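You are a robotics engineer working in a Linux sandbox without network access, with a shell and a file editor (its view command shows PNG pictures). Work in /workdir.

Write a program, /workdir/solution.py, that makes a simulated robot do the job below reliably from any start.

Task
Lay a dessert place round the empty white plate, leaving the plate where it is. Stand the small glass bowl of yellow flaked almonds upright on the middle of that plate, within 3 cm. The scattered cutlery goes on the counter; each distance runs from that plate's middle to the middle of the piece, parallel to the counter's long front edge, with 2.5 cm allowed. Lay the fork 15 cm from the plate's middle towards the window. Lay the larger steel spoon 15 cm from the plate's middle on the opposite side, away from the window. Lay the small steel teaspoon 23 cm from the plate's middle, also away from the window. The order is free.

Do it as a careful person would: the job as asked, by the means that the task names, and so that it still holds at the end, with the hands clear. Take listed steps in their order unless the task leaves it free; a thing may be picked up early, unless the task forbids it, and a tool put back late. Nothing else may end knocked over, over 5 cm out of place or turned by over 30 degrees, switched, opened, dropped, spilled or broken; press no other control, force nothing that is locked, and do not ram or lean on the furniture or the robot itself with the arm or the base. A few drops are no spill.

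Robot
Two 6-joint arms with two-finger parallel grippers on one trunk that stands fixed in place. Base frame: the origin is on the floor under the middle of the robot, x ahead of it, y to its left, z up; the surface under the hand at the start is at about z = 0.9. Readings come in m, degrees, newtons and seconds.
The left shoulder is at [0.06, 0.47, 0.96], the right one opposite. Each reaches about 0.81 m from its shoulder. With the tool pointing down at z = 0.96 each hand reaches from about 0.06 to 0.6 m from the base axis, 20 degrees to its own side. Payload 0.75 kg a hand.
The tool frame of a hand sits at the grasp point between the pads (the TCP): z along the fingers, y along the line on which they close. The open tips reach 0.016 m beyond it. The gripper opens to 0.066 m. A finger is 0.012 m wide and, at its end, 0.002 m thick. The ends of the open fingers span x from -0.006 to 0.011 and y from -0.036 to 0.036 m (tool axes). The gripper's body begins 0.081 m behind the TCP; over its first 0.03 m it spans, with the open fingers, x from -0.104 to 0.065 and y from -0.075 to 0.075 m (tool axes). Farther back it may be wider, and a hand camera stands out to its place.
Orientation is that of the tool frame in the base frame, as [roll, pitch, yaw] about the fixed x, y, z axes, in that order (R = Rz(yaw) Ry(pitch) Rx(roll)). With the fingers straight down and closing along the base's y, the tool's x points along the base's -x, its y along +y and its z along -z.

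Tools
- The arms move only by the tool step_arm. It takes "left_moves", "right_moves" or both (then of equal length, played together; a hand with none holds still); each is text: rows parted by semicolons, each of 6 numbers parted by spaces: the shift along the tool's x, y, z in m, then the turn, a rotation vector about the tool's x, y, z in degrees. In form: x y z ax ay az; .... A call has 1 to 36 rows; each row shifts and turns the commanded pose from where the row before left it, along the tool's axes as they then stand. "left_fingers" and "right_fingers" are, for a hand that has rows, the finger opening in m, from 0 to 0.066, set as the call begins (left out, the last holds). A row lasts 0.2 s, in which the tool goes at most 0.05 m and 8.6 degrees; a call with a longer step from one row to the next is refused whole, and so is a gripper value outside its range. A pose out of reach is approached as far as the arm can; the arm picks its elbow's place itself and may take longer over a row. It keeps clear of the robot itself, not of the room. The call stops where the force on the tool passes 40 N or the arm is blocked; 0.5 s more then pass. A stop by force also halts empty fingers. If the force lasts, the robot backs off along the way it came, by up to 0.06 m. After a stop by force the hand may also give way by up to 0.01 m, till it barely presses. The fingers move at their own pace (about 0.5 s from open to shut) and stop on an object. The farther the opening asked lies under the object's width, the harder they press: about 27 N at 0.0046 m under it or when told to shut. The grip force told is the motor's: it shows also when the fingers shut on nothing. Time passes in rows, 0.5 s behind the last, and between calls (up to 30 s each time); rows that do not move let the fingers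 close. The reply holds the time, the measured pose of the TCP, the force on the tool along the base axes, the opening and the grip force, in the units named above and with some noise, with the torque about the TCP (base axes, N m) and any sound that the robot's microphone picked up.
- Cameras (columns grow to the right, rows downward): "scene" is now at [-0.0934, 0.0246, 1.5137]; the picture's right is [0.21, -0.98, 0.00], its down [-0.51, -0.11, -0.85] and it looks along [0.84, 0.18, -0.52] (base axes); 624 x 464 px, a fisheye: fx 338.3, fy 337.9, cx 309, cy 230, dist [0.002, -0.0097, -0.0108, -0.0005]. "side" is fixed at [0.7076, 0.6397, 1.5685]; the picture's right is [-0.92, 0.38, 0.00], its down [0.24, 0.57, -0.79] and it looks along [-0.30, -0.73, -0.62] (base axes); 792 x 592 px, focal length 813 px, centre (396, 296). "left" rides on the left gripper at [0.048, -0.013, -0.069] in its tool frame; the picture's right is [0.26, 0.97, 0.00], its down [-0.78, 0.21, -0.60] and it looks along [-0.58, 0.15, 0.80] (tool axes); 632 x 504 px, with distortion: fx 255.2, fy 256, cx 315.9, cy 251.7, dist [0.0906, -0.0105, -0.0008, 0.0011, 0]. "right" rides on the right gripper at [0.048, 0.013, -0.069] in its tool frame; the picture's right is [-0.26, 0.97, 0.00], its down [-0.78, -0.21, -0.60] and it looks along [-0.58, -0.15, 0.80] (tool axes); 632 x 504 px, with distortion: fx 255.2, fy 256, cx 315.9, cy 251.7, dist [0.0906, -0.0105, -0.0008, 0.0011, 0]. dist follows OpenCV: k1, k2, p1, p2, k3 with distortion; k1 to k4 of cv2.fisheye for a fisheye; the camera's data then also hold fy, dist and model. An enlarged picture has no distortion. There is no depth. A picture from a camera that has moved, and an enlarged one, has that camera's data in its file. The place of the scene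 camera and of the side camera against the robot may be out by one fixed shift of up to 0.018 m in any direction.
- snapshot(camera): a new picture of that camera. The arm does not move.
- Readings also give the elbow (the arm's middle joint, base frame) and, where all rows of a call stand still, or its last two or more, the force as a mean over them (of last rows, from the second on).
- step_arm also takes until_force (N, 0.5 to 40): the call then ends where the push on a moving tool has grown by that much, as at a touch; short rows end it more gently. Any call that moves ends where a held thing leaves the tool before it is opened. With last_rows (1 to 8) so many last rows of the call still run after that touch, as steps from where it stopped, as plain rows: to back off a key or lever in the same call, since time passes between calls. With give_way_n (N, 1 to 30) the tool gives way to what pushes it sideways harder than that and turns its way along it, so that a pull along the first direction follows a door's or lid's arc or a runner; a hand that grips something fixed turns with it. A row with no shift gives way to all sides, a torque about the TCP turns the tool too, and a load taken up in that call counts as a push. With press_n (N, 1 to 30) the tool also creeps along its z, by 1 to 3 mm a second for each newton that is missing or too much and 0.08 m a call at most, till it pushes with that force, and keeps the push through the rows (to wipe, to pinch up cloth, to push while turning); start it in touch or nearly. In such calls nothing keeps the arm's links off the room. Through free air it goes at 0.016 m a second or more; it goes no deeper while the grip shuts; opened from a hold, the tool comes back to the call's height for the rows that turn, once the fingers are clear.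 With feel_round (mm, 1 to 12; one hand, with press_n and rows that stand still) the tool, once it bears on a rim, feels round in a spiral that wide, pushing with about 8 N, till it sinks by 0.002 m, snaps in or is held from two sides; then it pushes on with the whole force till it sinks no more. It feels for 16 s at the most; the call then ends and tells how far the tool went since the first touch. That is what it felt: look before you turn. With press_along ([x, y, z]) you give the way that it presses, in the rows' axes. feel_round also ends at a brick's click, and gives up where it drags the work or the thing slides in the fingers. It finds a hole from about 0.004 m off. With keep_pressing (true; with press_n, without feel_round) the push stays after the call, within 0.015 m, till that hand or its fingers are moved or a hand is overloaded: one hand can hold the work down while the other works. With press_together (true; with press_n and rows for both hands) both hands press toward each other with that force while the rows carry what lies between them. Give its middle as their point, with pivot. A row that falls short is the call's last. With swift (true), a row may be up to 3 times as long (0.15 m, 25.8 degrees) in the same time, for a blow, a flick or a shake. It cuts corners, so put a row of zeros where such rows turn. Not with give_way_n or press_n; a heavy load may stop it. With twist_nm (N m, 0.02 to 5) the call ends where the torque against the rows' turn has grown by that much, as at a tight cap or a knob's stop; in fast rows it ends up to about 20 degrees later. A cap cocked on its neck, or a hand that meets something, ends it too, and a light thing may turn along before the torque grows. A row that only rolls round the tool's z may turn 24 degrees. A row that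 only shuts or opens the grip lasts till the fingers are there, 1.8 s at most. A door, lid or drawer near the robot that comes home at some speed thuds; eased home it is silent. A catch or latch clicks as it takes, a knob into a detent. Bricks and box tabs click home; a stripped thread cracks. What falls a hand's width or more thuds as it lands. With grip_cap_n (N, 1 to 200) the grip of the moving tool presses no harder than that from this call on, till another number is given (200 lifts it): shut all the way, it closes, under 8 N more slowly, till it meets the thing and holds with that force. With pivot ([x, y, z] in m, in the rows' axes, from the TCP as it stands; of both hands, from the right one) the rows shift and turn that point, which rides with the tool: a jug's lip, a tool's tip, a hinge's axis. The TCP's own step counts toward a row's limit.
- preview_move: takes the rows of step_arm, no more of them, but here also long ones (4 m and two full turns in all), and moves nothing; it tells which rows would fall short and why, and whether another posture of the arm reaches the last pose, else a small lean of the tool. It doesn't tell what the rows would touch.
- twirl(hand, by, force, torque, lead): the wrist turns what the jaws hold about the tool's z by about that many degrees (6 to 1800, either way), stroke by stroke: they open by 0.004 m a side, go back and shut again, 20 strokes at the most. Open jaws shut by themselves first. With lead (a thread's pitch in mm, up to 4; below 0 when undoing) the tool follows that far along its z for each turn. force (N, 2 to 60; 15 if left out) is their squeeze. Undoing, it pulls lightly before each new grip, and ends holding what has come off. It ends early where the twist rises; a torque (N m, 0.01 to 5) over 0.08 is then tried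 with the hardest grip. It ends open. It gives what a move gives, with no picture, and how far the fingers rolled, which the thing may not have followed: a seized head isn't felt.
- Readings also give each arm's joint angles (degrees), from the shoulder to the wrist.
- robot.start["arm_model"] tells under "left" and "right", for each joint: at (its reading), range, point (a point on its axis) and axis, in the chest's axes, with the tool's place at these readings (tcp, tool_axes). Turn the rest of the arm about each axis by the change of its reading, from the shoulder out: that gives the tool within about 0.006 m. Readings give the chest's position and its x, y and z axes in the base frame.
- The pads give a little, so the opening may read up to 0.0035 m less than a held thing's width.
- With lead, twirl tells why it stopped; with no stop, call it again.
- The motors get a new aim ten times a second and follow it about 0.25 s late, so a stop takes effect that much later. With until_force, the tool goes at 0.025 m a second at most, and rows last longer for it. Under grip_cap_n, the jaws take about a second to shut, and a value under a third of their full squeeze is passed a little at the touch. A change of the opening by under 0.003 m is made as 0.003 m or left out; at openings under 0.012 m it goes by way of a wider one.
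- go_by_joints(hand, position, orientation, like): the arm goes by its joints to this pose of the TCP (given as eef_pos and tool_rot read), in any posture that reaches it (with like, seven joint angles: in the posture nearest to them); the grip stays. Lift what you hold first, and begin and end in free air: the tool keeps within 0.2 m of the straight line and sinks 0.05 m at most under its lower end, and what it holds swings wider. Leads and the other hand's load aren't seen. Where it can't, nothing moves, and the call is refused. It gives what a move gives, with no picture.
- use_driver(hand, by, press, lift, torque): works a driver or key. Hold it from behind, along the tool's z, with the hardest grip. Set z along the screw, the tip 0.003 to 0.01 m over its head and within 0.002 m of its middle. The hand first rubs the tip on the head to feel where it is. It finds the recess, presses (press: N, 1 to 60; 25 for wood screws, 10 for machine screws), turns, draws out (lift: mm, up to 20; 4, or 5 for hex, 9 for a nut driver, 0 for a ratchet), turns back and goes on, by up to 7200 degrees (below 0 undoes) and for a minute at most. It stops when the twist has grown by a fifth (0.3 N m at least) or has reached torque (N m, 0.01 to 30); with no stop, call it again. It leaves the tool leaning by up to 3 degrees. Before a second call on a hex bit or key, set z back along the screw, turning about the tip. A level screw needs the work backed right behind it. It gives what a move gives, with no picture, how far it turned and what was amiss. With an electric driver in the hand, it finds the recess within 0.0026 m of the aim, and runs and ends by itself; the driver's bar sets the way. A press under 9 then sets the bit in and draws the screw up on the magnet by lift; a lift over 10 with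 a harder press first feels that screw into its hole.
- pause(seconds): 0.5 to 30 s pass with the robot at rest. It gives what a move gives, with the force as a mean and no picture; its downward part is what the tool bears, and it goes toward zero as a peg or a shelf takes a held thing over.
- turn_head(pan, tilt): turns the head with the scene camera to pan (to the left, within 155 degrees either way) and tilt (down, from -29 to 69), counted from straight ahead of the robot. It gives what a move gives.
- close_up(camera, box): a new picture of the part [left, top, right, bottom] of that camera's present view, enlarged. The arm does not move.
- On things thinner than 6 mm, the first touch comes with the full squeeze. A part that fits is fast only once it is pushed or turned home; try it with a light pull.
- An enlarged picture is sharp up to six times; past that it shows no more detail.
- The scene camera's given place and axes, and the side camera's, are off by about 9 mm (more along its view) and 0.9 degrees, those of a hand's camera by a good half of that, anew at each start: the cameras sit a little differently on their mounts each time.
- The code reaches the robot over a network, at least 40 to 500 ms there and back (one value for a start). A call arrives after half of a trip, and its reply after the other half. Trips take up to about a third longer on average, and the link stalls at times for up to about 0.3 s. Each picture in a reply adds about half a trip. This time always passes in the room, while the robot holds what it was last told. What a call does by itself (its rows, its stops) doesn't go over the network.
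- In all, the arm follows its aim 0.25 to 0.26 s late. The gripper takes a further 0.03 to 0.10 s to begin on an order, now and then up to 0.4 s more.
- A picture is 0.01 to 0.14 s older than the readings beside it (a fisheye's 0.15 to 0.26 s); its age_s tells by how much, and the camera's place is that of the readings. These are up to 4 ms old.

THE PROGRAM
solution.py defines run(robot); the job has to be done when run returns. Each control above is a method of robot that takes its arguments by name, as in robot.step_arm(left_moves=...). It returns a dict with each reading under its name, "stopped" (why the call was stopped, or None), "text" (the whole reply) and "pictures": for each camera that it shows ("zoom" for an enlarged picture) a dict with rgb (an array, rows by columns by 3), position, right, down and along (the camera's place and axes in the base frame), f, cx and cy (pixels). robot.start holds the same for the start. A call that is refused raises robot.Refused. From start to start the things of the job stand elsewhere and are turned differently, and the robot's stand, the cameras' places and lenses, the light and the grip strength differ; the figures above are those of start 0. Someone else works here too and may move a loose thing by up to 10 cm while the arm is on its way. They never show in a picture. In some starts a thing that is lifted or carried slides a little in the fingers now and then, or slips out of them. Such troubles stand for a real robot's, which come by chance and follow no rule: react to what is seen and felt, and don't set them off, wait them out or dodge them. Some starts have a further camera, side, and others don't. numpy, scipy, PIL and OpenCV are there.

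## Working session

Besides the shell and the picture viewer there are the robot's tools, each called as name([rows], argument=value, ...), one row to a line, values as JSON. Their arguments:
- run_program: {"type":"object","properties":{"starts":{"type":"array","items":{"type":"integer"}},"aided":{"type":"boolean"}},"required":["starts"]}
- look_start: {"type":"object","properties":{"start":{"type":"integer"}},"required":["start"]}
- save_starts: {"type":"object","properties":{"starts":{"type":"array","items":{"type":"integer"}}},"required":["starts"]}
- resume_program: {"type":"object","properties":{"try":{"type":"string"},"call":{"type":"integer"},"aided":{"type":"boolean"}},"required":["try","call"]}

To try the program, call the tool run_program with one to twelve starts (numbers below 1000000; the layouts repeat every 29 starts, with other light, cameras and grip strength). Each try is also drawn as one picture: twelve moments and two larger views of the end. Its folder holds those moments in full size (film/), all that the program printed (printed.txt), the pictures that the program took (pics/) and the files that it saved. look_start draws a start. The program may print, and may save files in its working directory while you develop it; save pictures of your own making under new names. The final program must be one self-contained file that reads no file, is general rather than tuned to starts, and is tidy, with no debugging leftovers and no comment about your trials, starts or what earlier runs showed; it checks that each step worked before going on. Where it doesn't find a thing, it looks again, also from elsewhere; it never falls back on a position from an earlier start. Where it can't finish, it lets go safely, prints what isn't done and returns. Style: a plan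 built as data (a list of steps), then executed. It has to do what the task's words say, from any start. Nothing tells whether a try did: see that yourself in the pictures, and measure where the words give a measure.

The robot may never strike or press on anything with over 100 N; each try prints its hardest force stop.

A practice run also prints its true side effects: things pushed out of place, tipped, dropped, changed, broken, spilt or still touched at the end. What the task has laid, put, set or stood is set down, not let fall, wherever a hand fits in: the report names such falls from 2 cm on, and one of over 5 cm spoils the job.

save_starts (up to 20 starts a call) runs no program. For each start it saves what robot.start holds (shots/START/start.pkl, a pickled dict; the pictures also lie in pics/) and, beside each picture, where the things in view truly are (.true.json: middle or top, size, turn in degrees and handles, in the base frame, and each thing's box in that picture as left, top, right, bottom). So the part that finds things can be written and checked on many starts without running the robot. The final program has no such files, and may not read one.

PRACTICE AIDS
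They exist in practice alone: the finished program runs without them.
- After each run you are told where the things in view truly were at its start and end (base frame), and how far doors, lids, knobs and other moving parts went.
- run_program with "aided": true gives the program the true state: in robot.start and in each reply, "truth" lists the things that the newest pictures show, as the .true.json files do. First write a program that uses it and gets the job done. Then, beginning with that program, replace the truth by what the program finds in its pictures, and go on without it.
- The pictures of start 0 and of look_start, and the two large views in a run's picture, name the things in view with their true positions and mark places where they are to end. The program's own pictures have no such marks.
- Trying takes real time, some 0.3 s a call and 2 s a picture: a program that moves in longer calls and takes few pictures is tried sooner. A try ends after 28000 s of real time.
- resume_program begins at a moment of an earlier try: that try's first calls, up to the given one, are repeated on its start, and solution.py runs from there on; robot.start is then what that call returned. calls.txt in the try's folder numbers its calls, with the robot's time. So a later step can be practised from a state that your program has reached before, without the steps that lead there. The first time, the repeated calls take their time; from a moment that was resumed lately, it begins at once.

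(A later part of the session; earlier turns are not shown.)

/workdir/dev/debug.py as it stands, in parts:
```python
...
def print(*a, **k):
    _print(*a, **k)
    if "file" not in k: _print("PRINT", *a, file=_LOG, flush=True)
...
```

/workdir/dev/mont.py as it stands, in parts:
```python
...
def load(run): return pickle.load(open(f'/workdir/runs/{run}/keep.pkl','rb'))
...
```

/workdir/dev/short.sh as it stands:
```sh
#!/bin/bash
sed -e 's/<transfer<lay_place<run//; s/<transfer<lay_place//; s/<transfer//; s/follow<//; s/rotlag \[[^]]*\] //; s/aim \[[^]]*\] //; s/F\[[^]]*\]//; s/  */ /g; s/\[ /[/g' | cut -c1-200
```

```bash
cd /workdir; grep -n "PRINT" runs/009_start3/log.txt; awk '/PRINT spoon/{c++} c>=1' runs/009_start3/log.txt | dev/short.sh | head -150
```

```text
4:PRINT bowl: right hand, to x 0.410, y -0.035
55:PRINT bowl: left hand, to x 0.547, y 0.262
104:PRINT fork: left hand, to x 0.548, y 0.412
161:PRINT spoon: left hand, to x 0.547, y 0.112
199:PRINT setback: the spoon slipped from the fingers
203:PRINT spoon: left hand, to x 0.547, y 0.112
229:PRINT setback: the fingers missed the spoon
233:PRINT spoon: left hand, to x 0.548, y 0.114
279:PRINT teaspoon: right hand, to x 0.548, y 0.034
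327:PRINT done: the place is laid
PRINT spoon: left hand, to x 0.547, y 0.112
t228 l n24 go<close_in<take lag [0.7 1.8 2.5] true [305.3 18.5 1043.3] rot [4.7 -8.3 69.8] w65.9 g0 
 LOOK #18 close_in<take<execute n128 shift [-2.2 4.3 -2.7] turn [0.6 1.3 1.3] true [303.1 22.8 1040.6] 0.5s
t230 l n3 go<close_in<take lag [2. -1. -12.4] true [309.4 13.6 991.2] rot [7.6 -8.9 70.5] w65.9 g0 
 LOOK #19 close_in<take<execute n105 shift [-2.5 4.1 -2.6] turn [0.6 1.3 1.5] true [309.1 13.4 991.3] 0.5s
 NEAR spoon (array([0.2, -0.9, 0. ]), 0.0)
t232 l n2 go<close_in<take lag [0.2 -2.4 -16.9] true [307.5 16.6 971.7] rot [6.7 -8.9 69.8] w65.9 g0 
 LOOK #20 close_in<take<execute n109 shift [-2.4 4. -3.1] turn [0.6 1.3 1.6] true [307.6 16.5 971.2] 0.4s
 NEAR spoon (array([-0.3, -0.7, 0. ]), -0.3)
t234 l n3 go<take lag [-0.2 -2.1 -17.3] true [310.3 22.6 951.1] rot [6. -8.8 69.8] w33.8 g0 
 LOOK #21 take<execute<lay_place n56 shift [-2.8 3.9 -2.6] turn [0.5 1.4 1.7] true [309.9 22.5 951.6] 0.4s
t236 l n3 go<settle<take lag [-0.5 -0.7 -13.7] true [310.4 23.6 934. ] rot [5.6 -8.7 70. ] w33.8 g0 
t237 l n1 nudge<sink_to_touch<take lag [-0.3 -0. -14.2] true [310.6 24.3 930.5] rot [5.7 -8.6 70.1] w33.8 g0 
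t238 l n1 nudge<sink_to_touch<take lag [0. -0.3 -13.2] true [310.9 24. 928.5] rot [5.5 -8.7 70. ] w33.8 g0 
t239 l n1 nudge<sink_to_touch<take lag [0.3 -0.7 -10.7] true [311.2 23.6 928. ] rot [5.3 -8.6 70. ] w33.8 g0 
t240 l n1 nudge<sink_to_touch<take lag [0.2 0.2 -11.3] true [311.1 24.5 924.4] rot [5.5 -8.7 70.1] w33.8 g0 
t240 l n1 nudge<sink_to_touch<take lag [0.7 -0.4 -8.5] true [311.6 23.9 924.2] rot [5.2 -8.6 70.1] w33.8 g0 
t241 l n1 nudge<sink_to_touch<take lag [0.5 -0.3 -8.8] true [311.4 24. 920.9] rot [5. -8.6 70.1] w33.8 g0 
t242 l n1 nudge<sink_to_touch<take lag [0.8 -0.7 -6.8] true [311.7 23.6 919.9] rot [4.9 -8.6 70.2] w33.8 g0 
t243 l n1 nudge<sink_to_touch<take lag [0.6 -0.3 -6.5] true [311.5 24. 917.2] rot [4.9 -8.6 70.2] w33.8 g0 
t244 l n1 nudge<sink_to_touch<take lag [0.7 -0.2 -6. ] true [311.6 24.1 914.7] rot [4.7 -8.5 70.1] w33.8 g0 
t245 l n1 nudge<sink_to_touch<take lag [0.9 -0.4 -3.4] true [311.8 23.9 914.3] rot [4.7 -8.5 70.1] w34.0 g1 
t246 l n1 nudge<sink_to_touch<take lag [0.9 -0.3 -0.4] true [311.8 24. 914.3] rot [4.3 -8.4 70.1] w34.0 g1 
t247 l n1 nudge<sink_to_touch<take lag [1.1 -0.4 2.6] true [312. 23.9 914.3] rot [4.3 -8.4 70.1] w34.4 g1 
t248 l n1 nudge<sink_to_touch<take lag [0.9 -0.3 -2.3] true [311.8 24. 914.4] rot [4.3 -8.4 70.1] w34.0 g0 
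t249 l n3 grip<take<execute lag [0.5 0.1 -2.2] true [311.4 24.4 914.5] rot [4.4 -8.4 70.3] w6.1 g29 
t250 l n3 nudge<rise<execute lag [-0.3 1.8 -11.8] true [310.6 26.1 930.9] rot [5.6 -8.5 70.6] w6.1 g29 
t251 l n1 nudge<rise<execute lag [0.1 1. -10.8] true [311. 25.3 941.5] rot [5.6 -8.5 70.6] w6.1 g29 
t252 l n2 carry<execute lag [-0.3 -0.7 -10.6] true [316.3 25.9 941.6] rot [5.1 -8.1 68.8] w6.1 g29 
t253 l n2 carry<execute lag [0.3 0.5 -17.3] true [332.9 34.8 934.7] rot [4.9 -7.8 64.1] w5.9 g30 
t254 l n2 carry<execute lag [-0. 0. -17.6] true [355.1 42.1 941. ] rot [2.8 -6.4 57. ] w5.9 g29 
t255 l n2 carry<execute lag [-0.9 0. -17.2] true [382.9 53.7 941.6] rot [0.8 -6.4 47.7] w5.9 g29 
t256 l n2 carry<execute lag [-3.1 3.1 -15.3] true [412.8 68.9 942.9] rot [-0.8 -6.1 38.3] w5.9 g29 
t258 l n2 carry<execute lag [-2.2 1.4 0.5] true [447.8 76.6 956.7] rot [-4.4 -7.2 28. ] w5.9 g28 
t259 l n2 carry<execute lag [-2.3 1.1 0.4] true [476.9 89.7 940.6] rot [-4.2 -7.4 18.7] w0.0 g28 
t260 l n3 grip<let_go<execute lag [-1.8 -0.1 0.8] true [477.4 88.5 941. ] rot [-4.4 -7.4 18.7] w34.0 g0 
t262 l n4 nudge<rise<let_go lag [-0.8 0.8 -4.6] true [475.2 90.7 980.6] rot [-4. -7.1 18.8] w34.0 g0 
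t263 l n1 nudge<rise<let_go lag [0. 0.6 -1.5] true [475.7 90.6 989.1] rot [-4.4 -7.4 18.9] w34.0 g0 
PRINT setback: the spoon slipped from the fingers
t264 l n2 go<park<photograph lag [-0.8 0.7 -2. ] true [477.7 86.8 1039.5] rot [-5.1 -8.4 17. ] w34.0 g0 
t268 l n16 go<park<photograph lag [3.2 0.9 -2.4] true [284. 440.2 1159.6] rot [-1.5 -0.4 -35.2] w65.9 g0 
SURVEY {'plate': [547.0, 262.0, 900.0, 0], 'bowl': [534.0, 257.0, 909.0, 0], 'fork': [553.0, 410.0, 900.0, 1], 'spoon': [467.0, 110.0, 900.0, 28], 'teaspoon': [495.0, -238.0, 900.0, -30]}
PRINT spoon: left hand, to x 0.547, y 0.112
t284 l n15 go<close_in<take lag [0.6 2.3 1.9] true [438.7 97.7 1044.3] rot [5. -17. 27.2] w65.9 g0 
 LOOK #22 close_in<take<execute n118 shift [-4.4 6.1 -4.9] turn [-0.4 2.2 1.8] true [434.3 103.8 1039.4] 0.4s
t286 l n3 go<close_in<take lag [1.3 1. -15.8] true [442.1 94.9 987.6] rot [5.9 -16.8 27.5] w65.9 g0 
 LOOK #23 close_in<take<execute n100 shift [-4. 6.8 -5.5] turn [-0.4 2.1 2. ] true [442.5 95.6 987. ] 0.4s
 NEAR spoon (array([0., 0., 0.]), -0.3)
t288 l n2 go<close_in<take lag [-0.3 -1. -16.9] true [443.9 96.5 974.7] rot [4.4 -17.8 26.7] w65.9 g0 
 LOOK #24 close_in<take<execute n108 shift [-4.1 6.8 -5.8] turn [-0.4 2.1 2. ] true [443.8 96.5 974.4] 0.4s
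 NEAR spoon (array([-0.7, -0.3, 0. ]), 0.0)
t290 l n3 go<take lag [-0.8 -1.5 -8.9] true [452.6 102. 959.5] rot [3.5 -17.9 27.2] w34.0 g0 
 LOOK #25 take<execute<lay_place n90 shift [-4.1 6.9 -5.6] turn [-0.5 2.1 2.1] true [452.6 102.1 959.7] 0.3s
t292 l n4 go<settle<take lag [-0.7 -1.1 2.2] true [453.2 102.9 941.5] rot [3.2 -18.1 27.4] w34.0 g0 
t293 l n2 go<settle<take lag [-0.7 0.3 4. ] true [453.2 103.9 932.2] rot [4.1 -17.8 27.3] w34.0 g0 
t294 l n1 nudge<sink_to_touch<take lag [-0.8 0.4 4.8] true [453.1 104. 930. ] rot [4.2 -17.8 27.3] w34.0 g0 
t295 l n1 nudge<sink_to_touch<take lag [0.4 -0.9 6. ] true [454.3 102.7 928.2] rot [3.9 -17.9 27.1] w34.0 g0 
t296 l n1 nudge<sink_to_touch<take lag [0.5 -0.8 6.1] true [454.4 102.8 925.3] rot [3.9 -17.8 27.2] w34.0 g0 
t296 l n1 nudge<sink_to_touch<take lag [0.6 -0.9 7.1] true [454.5 102.7 923.3] rot [4. -17.9 27.2] w34.0 g0 
t297 l n1 nudge<sink_to_touch<take lag [0.6 -1.2 6.3] true [454.5 102.4 919.5] rot [4. -17.8 27.2] w34.0 g0 
t298 l n1 nudge<sink_to_touch<take lag [1.3 -1.8 6. ] true [455.2 101.8 916.2] rot [3.9 -17.9 27.1] w34.0 g0 
t299 l n1 nudge<sink_to_touch<take lag [1.2 -1.5 6.7] true [455.1 102.1 913.9] rot [4. -17.9 27.1] w33.6 g0 
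t300 l n1 nudge<sink_to_touch<take lag [1.2 -1.5 9.7] true [455.1 102.1 913.9] rot [4.1 -18.1 27.1] w33.6 g0 
t301 l n1 nudge<sink_to_touch<take lag [1. -1.3 4.8] true [454.9 102.3 914. ] rot [4.1 -18.1 27.1] w33.8 g0 
t302 l n3 grip<take<execute lag [0.9 -1.8 4.8] true [454.8 101.8 914. ] rot [4. -18. 27.2] w0.0 g28 
t304 l n3 grip<let_go<execute lag [1.1 -2.3 4.8] true [455. 101.3 914. ] rot [3.9 -18.1 27.3] w33.6 g0 
t305 l n4 nudge<rise<let_go lag [0.8 3.4 -20. ] true [448.1 103.9 934.2] rot [6.3 -16.8 27.3] w34.0 g0 
t306 l n3 nudge<rise<let_go lag [1.8 3.6 -22.1] true [445.6 102.3 956.9] rot [6.6 -16.7 27.3] w34.0 g0 
PRINT setback: the fingers missed the spoon
t308 l n3 go<park<photograph lag [1.8 1.9 1.6] true [449.7 93.7 1063.7] rot [3.8 -19.9 25.6] w34.0 g0 
t312 l n15 go<park<photograph lag [4.2 1.2 -3.3] true [282.4 439.3 1155.1] rot [-0.5 -0. -35. ] w65.9 g0 
SURVEY {'plate': [548.0, 264.0, 900.0, 0], 'bowl': [534.0, 258.0, 909.0, 0], 'fork': [552.0, 410.0, 900.0, 1], 'spoon': [457.0, 110.0, 900.0, 33], 'teaspoon': [495.0, -238.0, 900.0, -30]}
PRINT spoon: left hand, to x 0.548, y 0.114
t328 l n16 go<close_in<take lag [0.4 1.7 2. ] true [428.7 95.2 1045.3] rot [5.6 -17.1 32. ] w65.9 g0 
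 LOOK #26 close_in<take<execute n131 shift [-4.6 5.8 -4.9] turn [-0.3 2. 1.8] true [424.1 101. 1040.4] 0.4s
t330 l n3 go<close_in<take lag [1.5 0.7 -7.5] true [433.7 93.8 995.9] rot [6.3 -17.1 32.6] w65.9 g0 
 LOOK #27 close_in<take<execute n104 shift [-4.1 6.1 -5.2] turn [-0.4 2. 2. ] true [434.2 94.1 995.6] 0.4s
 NEAR spoon (array([-0.3, 0.5, 0. ]), -0.8)
t332 l n2 go<close_in<take lag [-0.9 -1.7 -16. ] true [433.6 95.5 967.2] rot [5.9 -17.4 31.2] w65.9 g0 
 LOOK #28 close_in<take<execute n98 shift [-3.9 6.5 -5.4] turn [-0.3 2. 2. ] true [433.8 95.9 967. ] 0.3s
 NEAR spoon (array([-0.1, 0. , 0. ]), 0.0)
t334 l n2 go<take lag [-0.2 0. -16.2] true [444.6 104.8 951.3] rot [4.8 -17.6 31.9] w34.0 g0 
 LOOK #29 take<execute<lay_place n96 shift [-3.8 6.7 -5.3] turn [-0.5 2.1 2.2] true [444.7 105. 951.4] 0.3s
t336 l n3 go<settle<take lag [1.6 1.2 -6.3] true [445.7 104.2 940.3] rot [4.1 -17.9 32.2] w34.0 g0 
t337 l n2 go<settle<take lag [2.2 1.3 1.1] true [444.4 103.1 937.8] rot [4.1 -18. 31.9] w34.0 g0 
t338 l n2 go<settle<take lag [1.5 2.6 3.1] true [443.1 104.4 932.4] rot [5. -17.4 31.9] w34.0 g0 
t339 l n1 nudge<sink_to_touch<take lag [1.6 2.2 5.5] true [443.2 104. 931.8] rot [5. -17.4 31.9] w34.0 g0 
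t340 l n1 nudge<sink_to_touch<take lag [2.3 0.8 7.6] true [443.9 102.6 930.9] rot [4.6 -17.5 31.8] w34.0 g0 
t341 l n1 nudge<sink_to_touch<take lag [2. 0.7 7.9] true [443.6 102.5 928.2] rot [4.6 -17.5 31.8] w34.0 g0 
t342 l n1 nudge<sink_to_touch<take lag [2. 0.7 8.2] true [443.6 102.5 925.5] rot [4.6 -17.6 31.8] w34.0 g0 
t343 l n1 nudge<sink_to_touch<take lag [1.7 0.7 7.7] true [443.3 102.5 922. ] rot [4.5 -17.5 31.8] w34.0 g0 
t343 l n1 nudge<sink_to_touch<take lag [2.3 0.4 7.9] true [443.9 102.2 919.2] rot [4.5 -17.5 31.8] w34.0 g0 
t344 l n1 nudge<sink_to_touch<take lag [2.1 -0.2 6.9] true [443.7 101.6 915.2] rot [4.5 -17.5 31.8] w34.0 g0 
t345 l n1 nudge<sink_to_touch<take lag [2. -0.2 8.6] true [443.6 101.6 913.9] rot [4.6 -17.6 31.9] w34.2 g0 
t346 l n1 nudge<sink_to_touch<take lag [2.1 -0.5 11.6] true [443.7 101.3 913.9] rot [4.6 -17.8 31.7] w34.7 g2 
t347 l n1 nudge<sink_to_touch<take lag [2. -0.5 6.6] true [443.6 101.3 913.9] rot [4.6 -17.8 31.7] w34.4 g2 
t348 l n3 grip<take<execute lag [1.3 -1. 6.6] true [442.9 100.8 913.9] rot [4.5 -17.4 31.4] w1.1 g29 
t350 l n3 nudge<rise<execute lag [-0.7 1.4 -7.4] true [440.9 103.2 925.9] rot [5.9 -16.7 31.4] w1.1 g29 
t351 l n2 nudge<rise<execute lag [-0.4 1.2 -10. ] true [441.2 103. 937.3] rot [6.1 -16.7 31.4] w1.1 g29 
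t352 l n2 nudge<rise<carry lag [-0.4 1.6 -13. ] true [441.2 103.4 947.2] rot [6.5 -16.6 31.5] w1.1 g29 
t353 l n2 carry<execute lag [-2.1 1.3 -10. ] true [453.6 104.4 953.5] rot [5.1 -16.6 26.7] w1.1 g29 
t354 l n2 carry<execute lag [-2.3 2. 1.2] true [485.9 109.3 962.6] rot [1.3 -16.9 16.2] w1.1 g29 
t355 l n2 carry<execute lag [-2.9 1. 1. ] true [516.5 111.5 951.9] rot [0.3 -17.3 4.7] w1.1 g29 
t356 l n2 carry<execute lag [-1.2 0.3 1.7] true [532.8 113.6 944.6] rot [-0.4 -18.1 -0.1] w1.1 g29 
 LOOK #30 put<execute<lay_place n57 shift [-3.9 7.5 -6.4] turn [-0.4 2.7 1.8] true [532.7 114.4 943.5] 0.2s
t358 l n2 go<settle<put lag [2.1 1.2 4.3] true [534.3 115.2 936.5] rot [-0.2 -18. -0. ] w1.1 g29 
t359 l n2 go<put lag [2.8 1.3 1.7] true [531.8 114.4 922.3] rot [-0.1 -17.8 -0. ] w1.1 g29 
t360 l n1 nudge<sink_to_touch<put lag [2.7 0.8 1.8] true [531.7 113.9 919.4] rot [-0.1 -17.9 -0.1] w1.1 g29 
t361 l n1 nudge<sink_to_touch<put lag [2.1 1.2 1.6] true [531.1 114.3 916.2] rot [-0.1 -17.8 -0.1] w1.1 g29 
t362 l n1 nudge<sink_to_touch<put lag [2. 1.2 2.4] true [531. 114.3 914. ] rot [-0. -17.9 -0.2] w1.1 g29 
t362 l n1 nudge<sink_to_touch<put lag [2.5 0.7 5.4] true [531.5 113.8 914. ] rot [0. -18.3 -0.3] w1.1 g29 
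t363 l n1 nudge<sink_to_touch<put lag [2.3 0.7 0.5] true [531.3 113.8 914.1] rot [0. -18.3 -0.3] w1.1 g29 
t365 l n3 grip<let_go<execute lag [2.4 1.4 0.7] true [531.4 114.5 914.3] rot [0.3 -18.4 -0.3] w33.6 g0 
t366 l n4 nudge<rise<let_go lag [1.7 2.5 -24.4] true [523.4 115.5 934.2] rot [1.8 -16.5 -0.2] w34.0 g0 
t368 l n3 nudge<rise<let_go lag [2. 2.3 -23.4] true [519.6 115.2 960.3] rot [1.9 -16.5 -0.3] w34.0 g0 
t369 l n3 go<park<photograph lag [1.5 1.8 -3.2] true [523. 107.2 1060.2] rot [-0.5 -22. -2.5] w34.0 g0 
t373 l n16 go<park<photograph lag [6.6 1.9 -2.5] true [285.1 440.1 1160.7] rot [-1.1 -0.6 -34.6] w65.9 g0 
SURVEY {'plate': [548.0, 265.0, 900.0, 0], 'bowl': [534.0, 260.0, 909.0, 0], 'fork': [553.0, 410.0, 900.0, 1], 'spoon': [546.0, 120.0, 900.0, 28], 'teaspoon': [495.0, -238.0, 900.0, -30]}
PRINT teaspoon: right hand, to x 0.548, y 0.034
t388 r n15 go<close_in<take lag [-3.2 -3.5 -2.6] true [458.4 -221.4 1034. ] rot [-10.2 -34.7 -28.8] w65.9 g0 
 LOOK #31 close_in<take<execute n161 shift [0.8 3.4 7.5] turn [-5.2 0.3 6.4] true [459.2 -218. 1041.5] 0.4s
t389 r n3 go<close_in<take lag [-0.5 -0.6 3.3] true [460.9 -213.1 1006.8] rot [-8.8 -36. -29.2] w65.9 g0 
 LOOK #32 close_in<take<execute n169 shift [0.2 3.3 7.1] turn [-5.1 0. 6.7] true [460.3 -213.2 1006.4] 0.4s
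 NEAR teaspoon (array([0.3, 0.4, 0. ]), -0.4)
t392 r n3 go<close_in<take lag [-0.5 -0.4 2.6] true [466.5 -220. 971.7] rot [-9.4 -35.2 -30.1] w65.9 g0 
 LOOK #33 close_in<take<execute n133 shift [0.3 3.5 6.8] turn [-5. 0.2 7. ] true [466.6 -219.8 971.4] 0.3s
 NEAR teaspoon (array([-0.6, 0.4, 0. ]), 0.4)
t393 r n3 go<take lag [-1.1 0.1 3.1] true [481.2 -228.8 950.8] rot [-9.8 -34.9 -30.1] w31.9 g0 
 LOOK #34 take<execute<lay_place n99 shift [0.2 3.6 6.7] turn [-5. 0.3 7.2] true [481.1 -228.7 950.7] 0.2s
t395 r n3 go<settle<take lag [0. -0.5 3.3] true [482.9 -229.8 929.4] rot [-9.6 -34.9 -29. ] w31.9 g0 
t396 r n1 nudge<sink_to_touch<take lag [0.3 -0.7 3.2] true [483.2 -230. 926.3] rot [-9.6 -35. -28.9] w31.9 g0 
t397 r n1 nudge<sink_to_touch<take lag [-0.2 -1.2 3.1] true [482.7 -230.5 923.2] rot [-9.6 -35.1 -29. ] w31.9 g0 
t398 r n1 nudge<sink_to_touch<take lag [-0.1 -1.1 4.6] true [482.8 -230.4 921.7] rot [-9.6 -35.1 -29. ] w31.7 g0 
t399 r n1 nudge<sink_to_touch<take lag [0.1 -0.9 7.4] true [483. -230.2 921.5] rot [-9.5 -35.4 -29. ] w31.1 g0 
t400 r n1 nudge<sink_to_touch<take lag [-0.1 -1. 2.4] true [482.8 -230.3 921.5] rot [-9.6 -35.5 -29. ] w31.5 g0 
t401 r n3 grip<take<execute lag [0.1 -0.8 2.5] true [483. -230.1 921.6] rot [-9.6 -35.6 -28.9] w5.7 g29 
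t402 r n3 nudge<rise<execute lag [-2.9 -3.8 -18.6] true [480. -233.1 926.5] rot [-11.8 -34.6 -28.5] w5.7 g29 
t404 r n2 nudge<rise<execute lag [-2.3 -3.3 -21.3] true [480.6 -232.6 944.9] rot [-12.2 -34.5 -28.5] w5.7 g29 
t405 r n2 carry<execute lag [-2.1 -4.3 -17.4] true [481.9 -228. 948.9] rot [-11.4 -34. -28. ] w5.7 g29 
t406 r n2 carry<execute lag [-2.1 -5.8 -4.9] true [484.9 -213. 957.5] rot [-8.6 -34.4 -27.5] w5.7 g29 
t407 r n2 carry<execute lag [-2.1 -6. -2.5] true [489.7 -188.6 947.6] rot [-6.5 -33.3 -24.9] w5.7 g29 
t408 r n2 carry<execute lag [-2.6 -6.6 -4.5] true [495.2 -160.1 943.4] rot [-3.3 -32.8 -22.4] w5.7 g29 
t409 r n2 carry<execute lag [-2.4 -6.2 -4.8] true [502.5 -126.6 945.4] rot [0.8 -32.2 -19.8] w5.7 g29 
t410 r n2 carry<execute lag [-1. -5.3 -5.4] true [510.7 -92.1 945.2] rot [5.5 -32.4 -17. ] w5.7 g28 
t411 r n2 carry<execute lag [-1.6 -6.9 -6.2] true [515.6 -61. 945.3] rot [9.2 -32.9 -14.2] w5.7 g30 
t412 r n2 carry<execute lag [-1.6 -6.3 -8. ] true [522.6 -27.9 944.6] rot [13.3 -33.3 -11.3] w5.7 g29 
t413 r n2 carry<execute lag [-0.5 -5.9 -8.6] true [529. -1.8 945.9] rot [16.5 -34.2 -9.4] w5.7 g29 
t414 r n2 carry<execute lag [0.5 -5. -8.9] true [533. 18.3 946.3] rot [19.1 -34.7 -7.8] w5.7 g29 
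t415 r n2 carry<execute lag [-0.2 -4.6 -8.8] true [533.5 28.6 946.8] rot [20.1 -35.1 -6.8] w5.7 g29 
t416 r n1 carry<execute lag [0.2 -3.1 -6.5] true [535. 31.1 949. ] rot [20.9 -35.7 -6.5] w5.7 g28 
```

View /workdir/runs/009_start7/film.png

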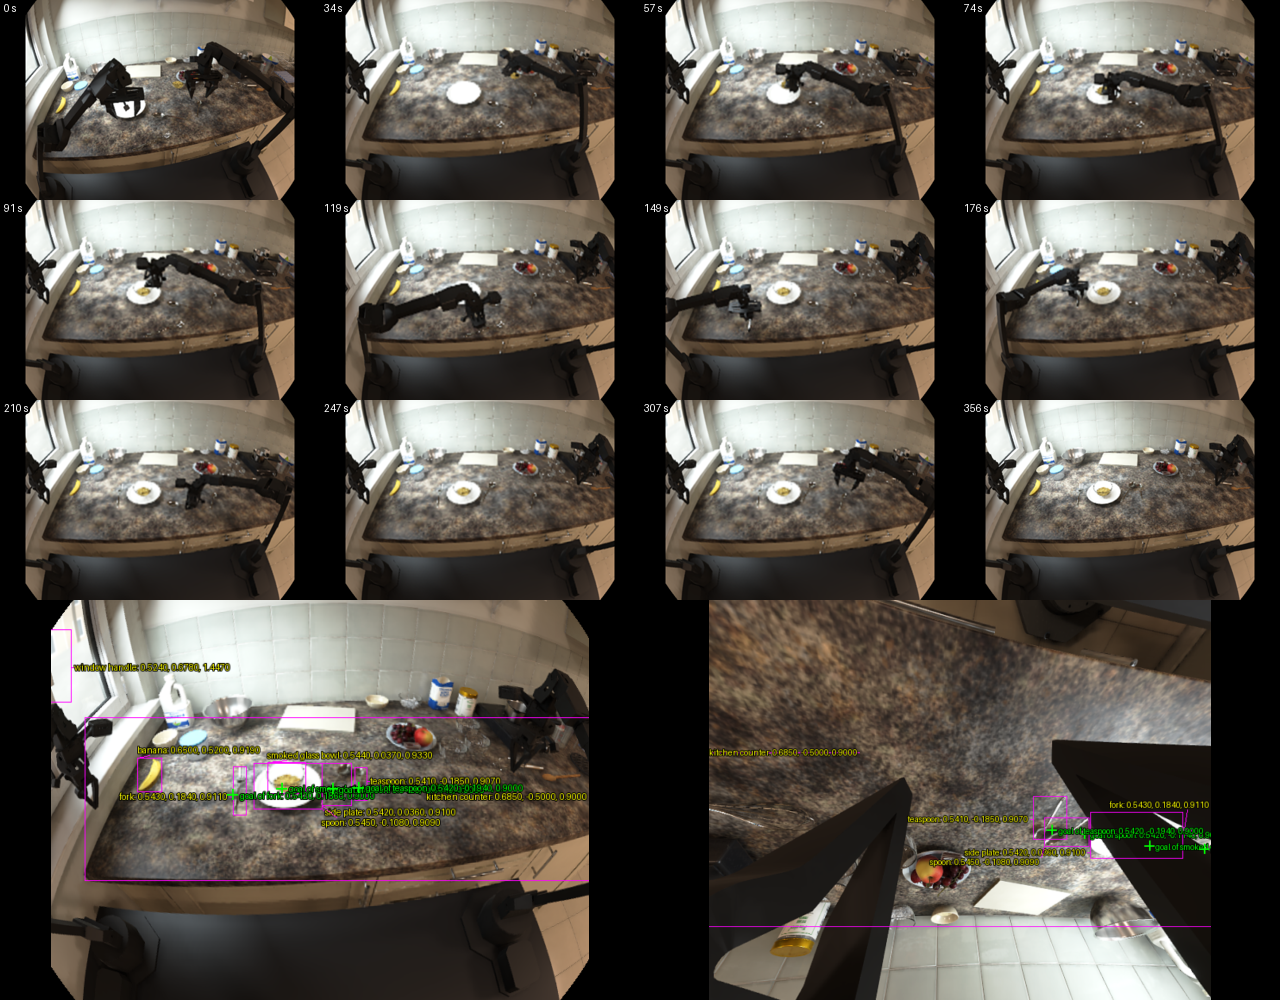

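```bash
cd /workdir; cat > dev/t23.py <<'E'
import sys,re,glob
for d in sorted(glob.glob('/workdir/runs/%s_start*'%sys.argv[1])):
    print(d.split('/')[-1]); cur=None; ws=[]; head=''
    def flush():
        global ws
        if ws: print('  ',cur,head,' '.join(ws))
        ws=[]
    for l in open(d+'/log.txt'):
        if l.startswith('PRINT') and 'hand, to' in l: flush(); cur=l[6:].split(',')[0]
        elif l.startswith('PRINT setback'): ws.append('<<'+l[15:].strip()+'>>')
        m=re.match(r't(\d+) (\w) n\d+ (\S+) .* true \[([^\]]*)\] rot \[([^\]]*)\] w([\d.-]+) g(\d+)',l)
        if m:
            if m[3].startswith('grip<take'): head='z%s rot[%s] g%s'%(m[4].split()[2],' '.join(m[5].split()),m[7])
            if ('grip<take' in m[3] or ws) and float(m[6])<20 and not (ws and ws[-1].startswith('<<')): 
                if not ws or ws[-1].split('x')[0]!=m[6]: ws.append(m[6]+'x1')
                else: a,b=ws[-1].split('x'); ws[-1]=a+'x%d'%(int(b)+1)
    flush()
E
python3 dev/t23.py 009
```

```text
009_start0
   bowl: right hand z943.5 rot[-6.7 -25.8 90.8] g27 3.4x19 3.1x8 3.4x3
   bowl: left hand z945.7 rot[-20.5 -3.7 19.7] g27 3.1x22
   fork: left hand z917.4 rot[-0. -0.4 -75.3] g27 7.1x7 0.0x1 <<the fork slipped from the fingers>>
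   fork: left hand z917. rot[-0.2 0. -51.2] g27 7.1x27
   spoon: right hand z920.5 rot[15.5 -22.1 69.2] g27 7.1x1 1.4x1 1.7x2 1.4x26
   spoon: right hand z921.1 rot[4.8 -31.2 16.3] g27 7.5x16
   teaspoon: right hand z917.8 rot[-2.9 -10. -30.] g27 6.1x22
009_start26
   bowl: right hand z945.4 rot[-6.7 -20.2 70.9] g32 2.7x23
   fork: left hand z926.2 rot[-16.8 -21.6 -73.6] g32 6.1x39
   spoon: right hand z918.3 rot[0.2 -0.1 70.1] g32 7.8x1 7.5x24
   teaspoon: right hand z918.3 rot[-0.3 -0.2 -29.9] g32 5.8x16
009_start3
   bowl: right hand z942.3 rot[2.6 -41.8 73.2] g29 3.2x4 2.9x25
   bowl: left hand z945.1 rot[10.7 -14.8 -109.] g29 3.2x1 2.9x21 3.2x3
   fork: left hand z913.3 rot[-0.4 0.1 -74.8] g29 6.9x29
   spoon: left hand z914.5 rot[4.4 -8.4 70.3] g29 6.1x4 5.9x5 0.0x1 <<the spoon slipped from the fingers>>
   spoon: left hand z914. rot[4. -18. 27.2] g28 0.0x1 <<the fingers missed the spoon>>
   spoon: left hand z913.9 rot[4.5 -17.4 31.4] g29 1.1x15
   teaspoon: right hand z921.6 rot[-9.6 -35.6 -28.9] g29 5.7x24
009_start4
   bowl: right hand z944.5 rot[-15.5 -18.3 98.7] g33 3.4x37
   bowl: left hand z945.1 rot[11.3 -15.4 -109.5] g33 3.6x1 3.4x17 3.6x1 3.4x2
   fork: left hand z906.6 rot[0. -0. -74.2] g33 6.7x29
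   spoon: right hand z918.9 rot[22.1 -31.5 67.5] g34 8.8x37
   teaspoon: right hand z919.2 rot[-8.7 -30.2 -29.6] g33 5.7x27
009_start7
   bowl: right hand z947.7 rot[-10.9 -38.7 35.] g33 2.9x19 3.1x2 2.9x21 3.1x1
   fork: left hand z910. rot[-6.2 -8.4 -74.9] g33 7.5x39
   spoon: right hand z916. rot[11.4 -15.7 69.6] g33 1.0x20
   teaspoon: right hand z915.4 rot[-2.7 -9.6 -29.7] g26 0.0x1 <<the fingers missed the teaspoon>>
   teaspoon: right hand z915.8 rot[-2.8 -9.9 -31.5] g33 5.3x19
009_start9
   bowl: right hand z939.2 rot[24.2 -33.5 -8.] g26 3.9x28
   fork: left hand z916.6 rot[-6.5 -8.5 -74.8] g26 6.9x29
   spoon: right hand z916.4 rot[15.3 -22.4 68.8] g26 7.1x1 1.4x21
   teaspoon: right hand z915. rot[-2.8 -10. -30.3] g26 5.5x26
```

```bash
cd /workdir; for s in 7 9 0 3; do echo == $s; grep -n "fingers\": 0.0[,}]\|fingers=0.0\b\|fingers': 0.0[,}]" runs/009_start$s/calls.txt | cut -c1-120; done; sed -n 1,5p runs/009_start7/calls.txt | cut -c1-200; grep -n "LOOK.*take<exec" runs/009_start{7,9,0,26,4}/log.txt | cut -c1-60; cat dev/mont.py
```

```text
== 7
== 9
== 0
== 3
1 1.2 s turn_head
2 5.0 s step_arm
3 7.3 s step_arm
4 7.5 s close_up
5 7.8 s close_up
import sys,pickle,cv2,numpy as np
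def load(run): return pickle.load(open(f'/workdir/runs/{run}/keep.pkl','rb'))
if __name__=='__main__':
    K=load(sys.argv[1]); ids=[int(a) for a in sys.argv[2:]]
    ims={k[1]:k[4]['rgb'] for k in K if k[0]=='look'}
    out=[]
    for i in ids:
        im=(255*(ims[i]/255.)**0.7).astype('uint8')[...,::-1].copy(); cv2.putText(im,str(i),(5,25),0,0.9,(0,255,255),2); out.append(im)
    n=3 if len(out)>4 else 2
    while len(out)%n: out.append(out[0]*0)
    m=np.vstack([np.hstack(out[i:i+n]) for i in range(0,len(out),n)])
    if n==3: m=cv2.resize(m,None,fx=0.8,fy=0.8,interpolation=cv2.INTER_AREA)
    cv2.imwrite('/workdir/dev/v.png',m)
```

```bash
cd /workdir; cat > dev/callno.py <<'E'
# callno.py RUN pattern : call number (of calls.txt) of the call BEFORE each log line matching pattern
import sys,re,pickle
run,pat=sys.argv[1:3]
calls=[(int(l.split()[0]),float(l.split()[1])) for l in open(f'/workdir/runs/{run}/calls.txt') if l[0].isdigit()]
K=pickle.load(open(f'/workdir/runs/{run}/keep.pkl','rb'))
last=None
for k in K:
    if k[0]=='look': last=k[1]
    if k[0]=='cmd' and re.search(pat,k[2]):
        n=min(calls,key=lambda c:abs(c[1]-k[8]))[0]
        print(run,k[1],k[2],'call',n,'(resume from',n-1,') t',k[8],'w',k[7],'last look',last)
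E
for s in 7 9 0 3 26 4; do python3 dev/callno.py 009_start$s 'grip<take'; done
```

```text
009_start7 right grip<take<transfer<execute call 26 (resume from 25 ) t 39.9 w 0.0029 last look 6
009_start7 left grip<take<transfer<execute call 104 (resume from 103 ) t 132.8 w 0.0075 last look 11
009_start7 right grip<take<transfer<execute call 174 (resume from 173 ) t 216.0 w 0.001 last look 16
009_start7 right grip<take<transfer<execute call 225 (resume from 224 ) t 279.8 w 0.0 last look 21
009_start7 right grip<take<transfer<execute call 257 (resume from 256 ) t 323.6 w 0.0053 last look 25
009_start9 right grip<take<transfer<execute call 28 (resume from 27 ) t 45.9 w 0.0039 last look 6
009_start9 left grip<take<transfer<execute call 87 (resume from 86 ) t 125.4 w 0.0069 last look 11
009_start9 right grip<take<transfer<execute call 147 (resume from 146 ) t 204.0 w 0.0071 last look 16
009_start9 right grip<take<transfer<execute call 201 (resume from 200 ) t 277.7 w 0.0055 last look 21
009_start0 right grip<take<transfer<execute call 25 (resume from 24 ) t 33.9 w 0.0034 last look 6
009_start0 left grip<take<transfer<execute call 81 (resume from 80 ) t 94.5 w 0.0031 last look 11
009_start0 left grip<take<transfer<execute call 135 (resume from 134 ) t 149.7 w 0.0071 last look 16
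009_start0 left grip<take<transfer<execute call 173 (resume from 172 ) t 190.1 w 0.0071 last look 20
009_start0 right grip<take<transfer<execute call 230 (resume from 229 ) t 249.0 w 0.0071 last look 25
009_start0 right grip<take<transfer<execute call 290 (resume from 289 ) t 312.7 w 0.0075 last look 30
009_start0 right grip<take<transfer<execute call 336 (resume from 335 ) t 361.2 w 0.0061 last look 35
009_start3 right grip<take<transfer<execute call 25 (resume from 24 ) t 38.0 w 0.0032 last look 6
009_start3 left grip<take<transfer<execute call 82 (resume from 81 ) t 106.9 w 0.0032 last look 11
009_start3 left grip<take<transfer<execute call 140 (resume from 139 ) t 172.1 w 0.0069 last look 16
009_start3 left grip<take<transfer<execute call 207 (resume from 206 ) t 249.0 w 0.0061 last look 21
009_start3 left grip<take<transfer<execute call 250 (resume from 249 ) t 302.3 w 0.0 last look 25
009_start3 left grip<take<transfer<execute call 286 (resume from 285 ) t 348.4 w 0.0011 last look 29
009_start3 right grip<take<transfer<execute call 330 (resume from 329 ) t 401.1 w 0.0057 last look 34
009_start26 right grip<take<transfer<execute call 25 (resume from 24 ) t 38.4 w 0.0027 last look 6
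009_start26 left grip<take<transfer<execute call 78 (resume from 77 ) t 105.0 w 0.0061 last look 11
009_start26 right grip<take<transfer<execute call 147 (resume from 146 ) t 188.3 w 0.0078 last look 16
009_start26 right grip<take<transfer<execute call 202 (resume from 201 ) t 257.3 w 0.0058 last look 21
009_start4 right grip<take<transfer<execute call 25 (resume from 24 ) t 37.3 w 0.0034 last look 6
009_start4 left grip<take<transfer<execute call 89 (resume from 88 ) t 112.6 w 0.0036 last look 11
009_start4 left grip<take<transfer<execute call 144 (resume from 143 ) t 174.7 w 0.0067 last look 16
009_start4 right grip<take<transfer<execute call 204 (resume from 203 ) t 243.2 w 0.0088 last look 21
009_start4 right grip<take<transfer<execute call 270 (resume from 269 ) t 318.1 w 0.0057 last look 26
```

```bash
cd /workdir; cat > dev/exp1.py <<'E'
import numpy as np, cv2
from scipy.spatial.transform import Rotation
SIDE="right"; CAP=6
def run(robot):
    s=SIDE; pics=[]
    def pic():
        p=robot.close_up(camera=s,box=[215,120,415,320])["pictures"]["zoom"]["rgb"]; pics.append(cv2.resize(p,(420,420),interpolation=cv2.INTER_AREA))
    def step(rows,tag,**k):
        k={ (f"{s}_fingers" if a=="f" else a):b for a,b in k.items()}
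        r=robot.step_arm(**{f"{s}_moves":rows},**k)
        print(tag,"t%.1f w%.1f g%.1f z%.1f"%(r["time"],1000*r[s+"_gripper_width"],r[s+"_grip_force"],1000*r[s+"_eef_pos"][2]),r["stopped"]); return r
    Z="0 0 0 0 0 0"
    pic()
    r=step(";".join([Z]*8),"shut",f=0.0,grip_cap_n=CAP); r=step(";".join([Z]*8),"wait"); pic()
    R=Rotation.from_euler("xyz",r[s+"_tool_rot"],degrees=True).as_matrix(); up=R.T@[0,0,0.012]
    step(";".join(["%f %f %f 0 0 0"%tuple(up)]*4),"lift"); pic()
    for i in range(3): step(";".join([Z]*30),"hold")
    pic()
    for cap in (12,200):
        step(";".join([Z]*8),"cap%d"%cap,f=0.0,grip_cap_n=cap); step(";".join([Z]*30),"hold"); pic()
    cv2.imwrite("m.png",np.vstack([np.hstack(pics[:3]),np.hstack(pics[3:6])])[...,::-1])
E
cp dev/exp1.py solution.py
```

```text
(no output)
```

resume_program(try="009_start7", call=173)

```text
start 7: the program ran to its end; ended at 263 s after 16 calls; force stops 0; side effects: dessert spoon is still touched; picture: runs/010_start7/film.png
truly, at the start (base frame, m): smoked glass bowl middle [0.689, -0.309, 0.926], turned -90.0 degrees; side plate middle [0.542, 0.036, 0.91], turned -90.0 degrees; fork middle [0.275, -0.057, 0.911], turned -75.0 degrees; kitchen counter top [0.685, -0.5, 0.9], turned -90.0 degrees; spoon middle [0.414, -0.182, 0.909], turned 70.0 degrees; teaspoon middle [0.441, -0.359, 0.907], turned -30.0 degrees
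truly, at the end (base frame, m): smoked glass bowl middle [0.544, 0.037, 0.933], turned -29.0 degrees; side plate middle [0.542, 0.036, 0.91], turned -90.0 degrees; fork middle [0.543, 0.184, 0.911], turned -1.0 degrees; kitchen counter top [0.685, -0.5, 0.9], turned -90.0 degrees; spoon middle [0.409, -0.182, 0.951], turned 60.0 degrees; teaspoon middle [0.441, -0.359, 0.907], turned -30.0 degrees; saffron box middle [0.696, -0.398, 0.925], turned -92.0 degrees; saffron box lid middle [0.697, -0.399, 0.93], turned -92.0 degrees; top counter drawer middle [0.482, -0.5, 0.771], slid to 0.0 (shut 0.0, open 0.475); grape middle [0.728, -0.362, 0.927], turned -90.0 degrees; grape middle [0.746, -0.351, 0.929], turned -90.0 degrees; grape middle [0.735, -0.384, 0.933], turned -90.0 degrees; grape middle [0.725, -0.415, 0.914], turned -90.0 degrees; grape middle [0.754, -0.373, 0.914], turned -90.0 degrees; grape middle [0.746, -0.393, 0.915], turned -90.0 degrees; grape middle [0.766, -0.358, 0.916], turned -90.0 degrees
truly, parts that move: window handle turns from 0 (shut) to 90 (open) degrees: 0 at the start, 0 to 0 on the way, 0 at the end; top counter drawer slides from 0 (shut) to 475 (open) mm: 0 at the start, 0 to 0 on the way, 0 at the end; baking cupboard door turns from 0 (shut) to 108 (open) degrees: 0 at the start, 0 to 0 on the way, 0 at the end
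shut t219.3 w1.7 g8.4 z912.6 None
wait t221.7 w1.7 g7.7 z912.6 None
lift t223.6 w1.7 g7.8 z939.1 None
hold t230.6 w1.7 g8.3 z942.7 None
hold t237.3 w1.7 g7.9 z944.7 None
hold t244.1 w1.7 g7.9 z946.3 None
cap12 t246.8 w1.5 g13.0 z946.8 None
hold t253.5 w1.5 g12.7 z948.1 None
cap200 t256.2 w1.0 g33.2 z948.1 None
hold t262.9 w1.0 g32.9 z948.5 None
```

View /workdir/runs/010_start7/m.png

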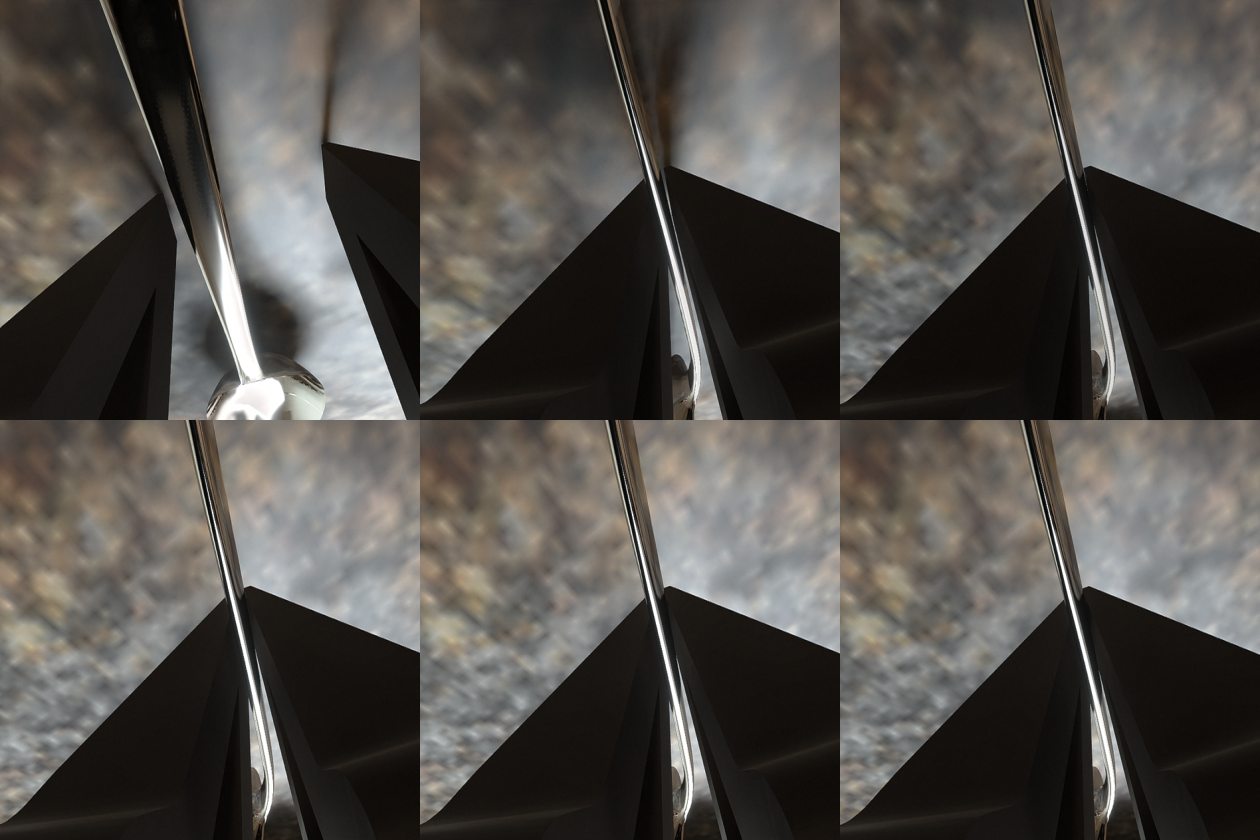

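```bash
cd /workdir
cat > dev/t24.py <<'E'
import pickle,cv2,numpy as np
out=[]
for s in (0,1,2,5,7,9):
    d=pickle.load(open(f'/workdir/shots/{s}/start.pkl','rb'))
    row=[]
    for side in ('left','right'):
        im=d['pictures'][side]['rgb'][150:400,120:520]
        row.append(cv2.resize((255*(im/255.)**0.6).astype('uint8'),None,fx=1.0,fy=1.0))
    out.append(np.hstack(row))
cv2.imwrite('/workdir/dev/v.png',np.hstack([np.vstack(out[:3]),np.vstack(out[3:])])[...,::-1])
E
python3 dev/t24.py
```

```text
(no output)
```

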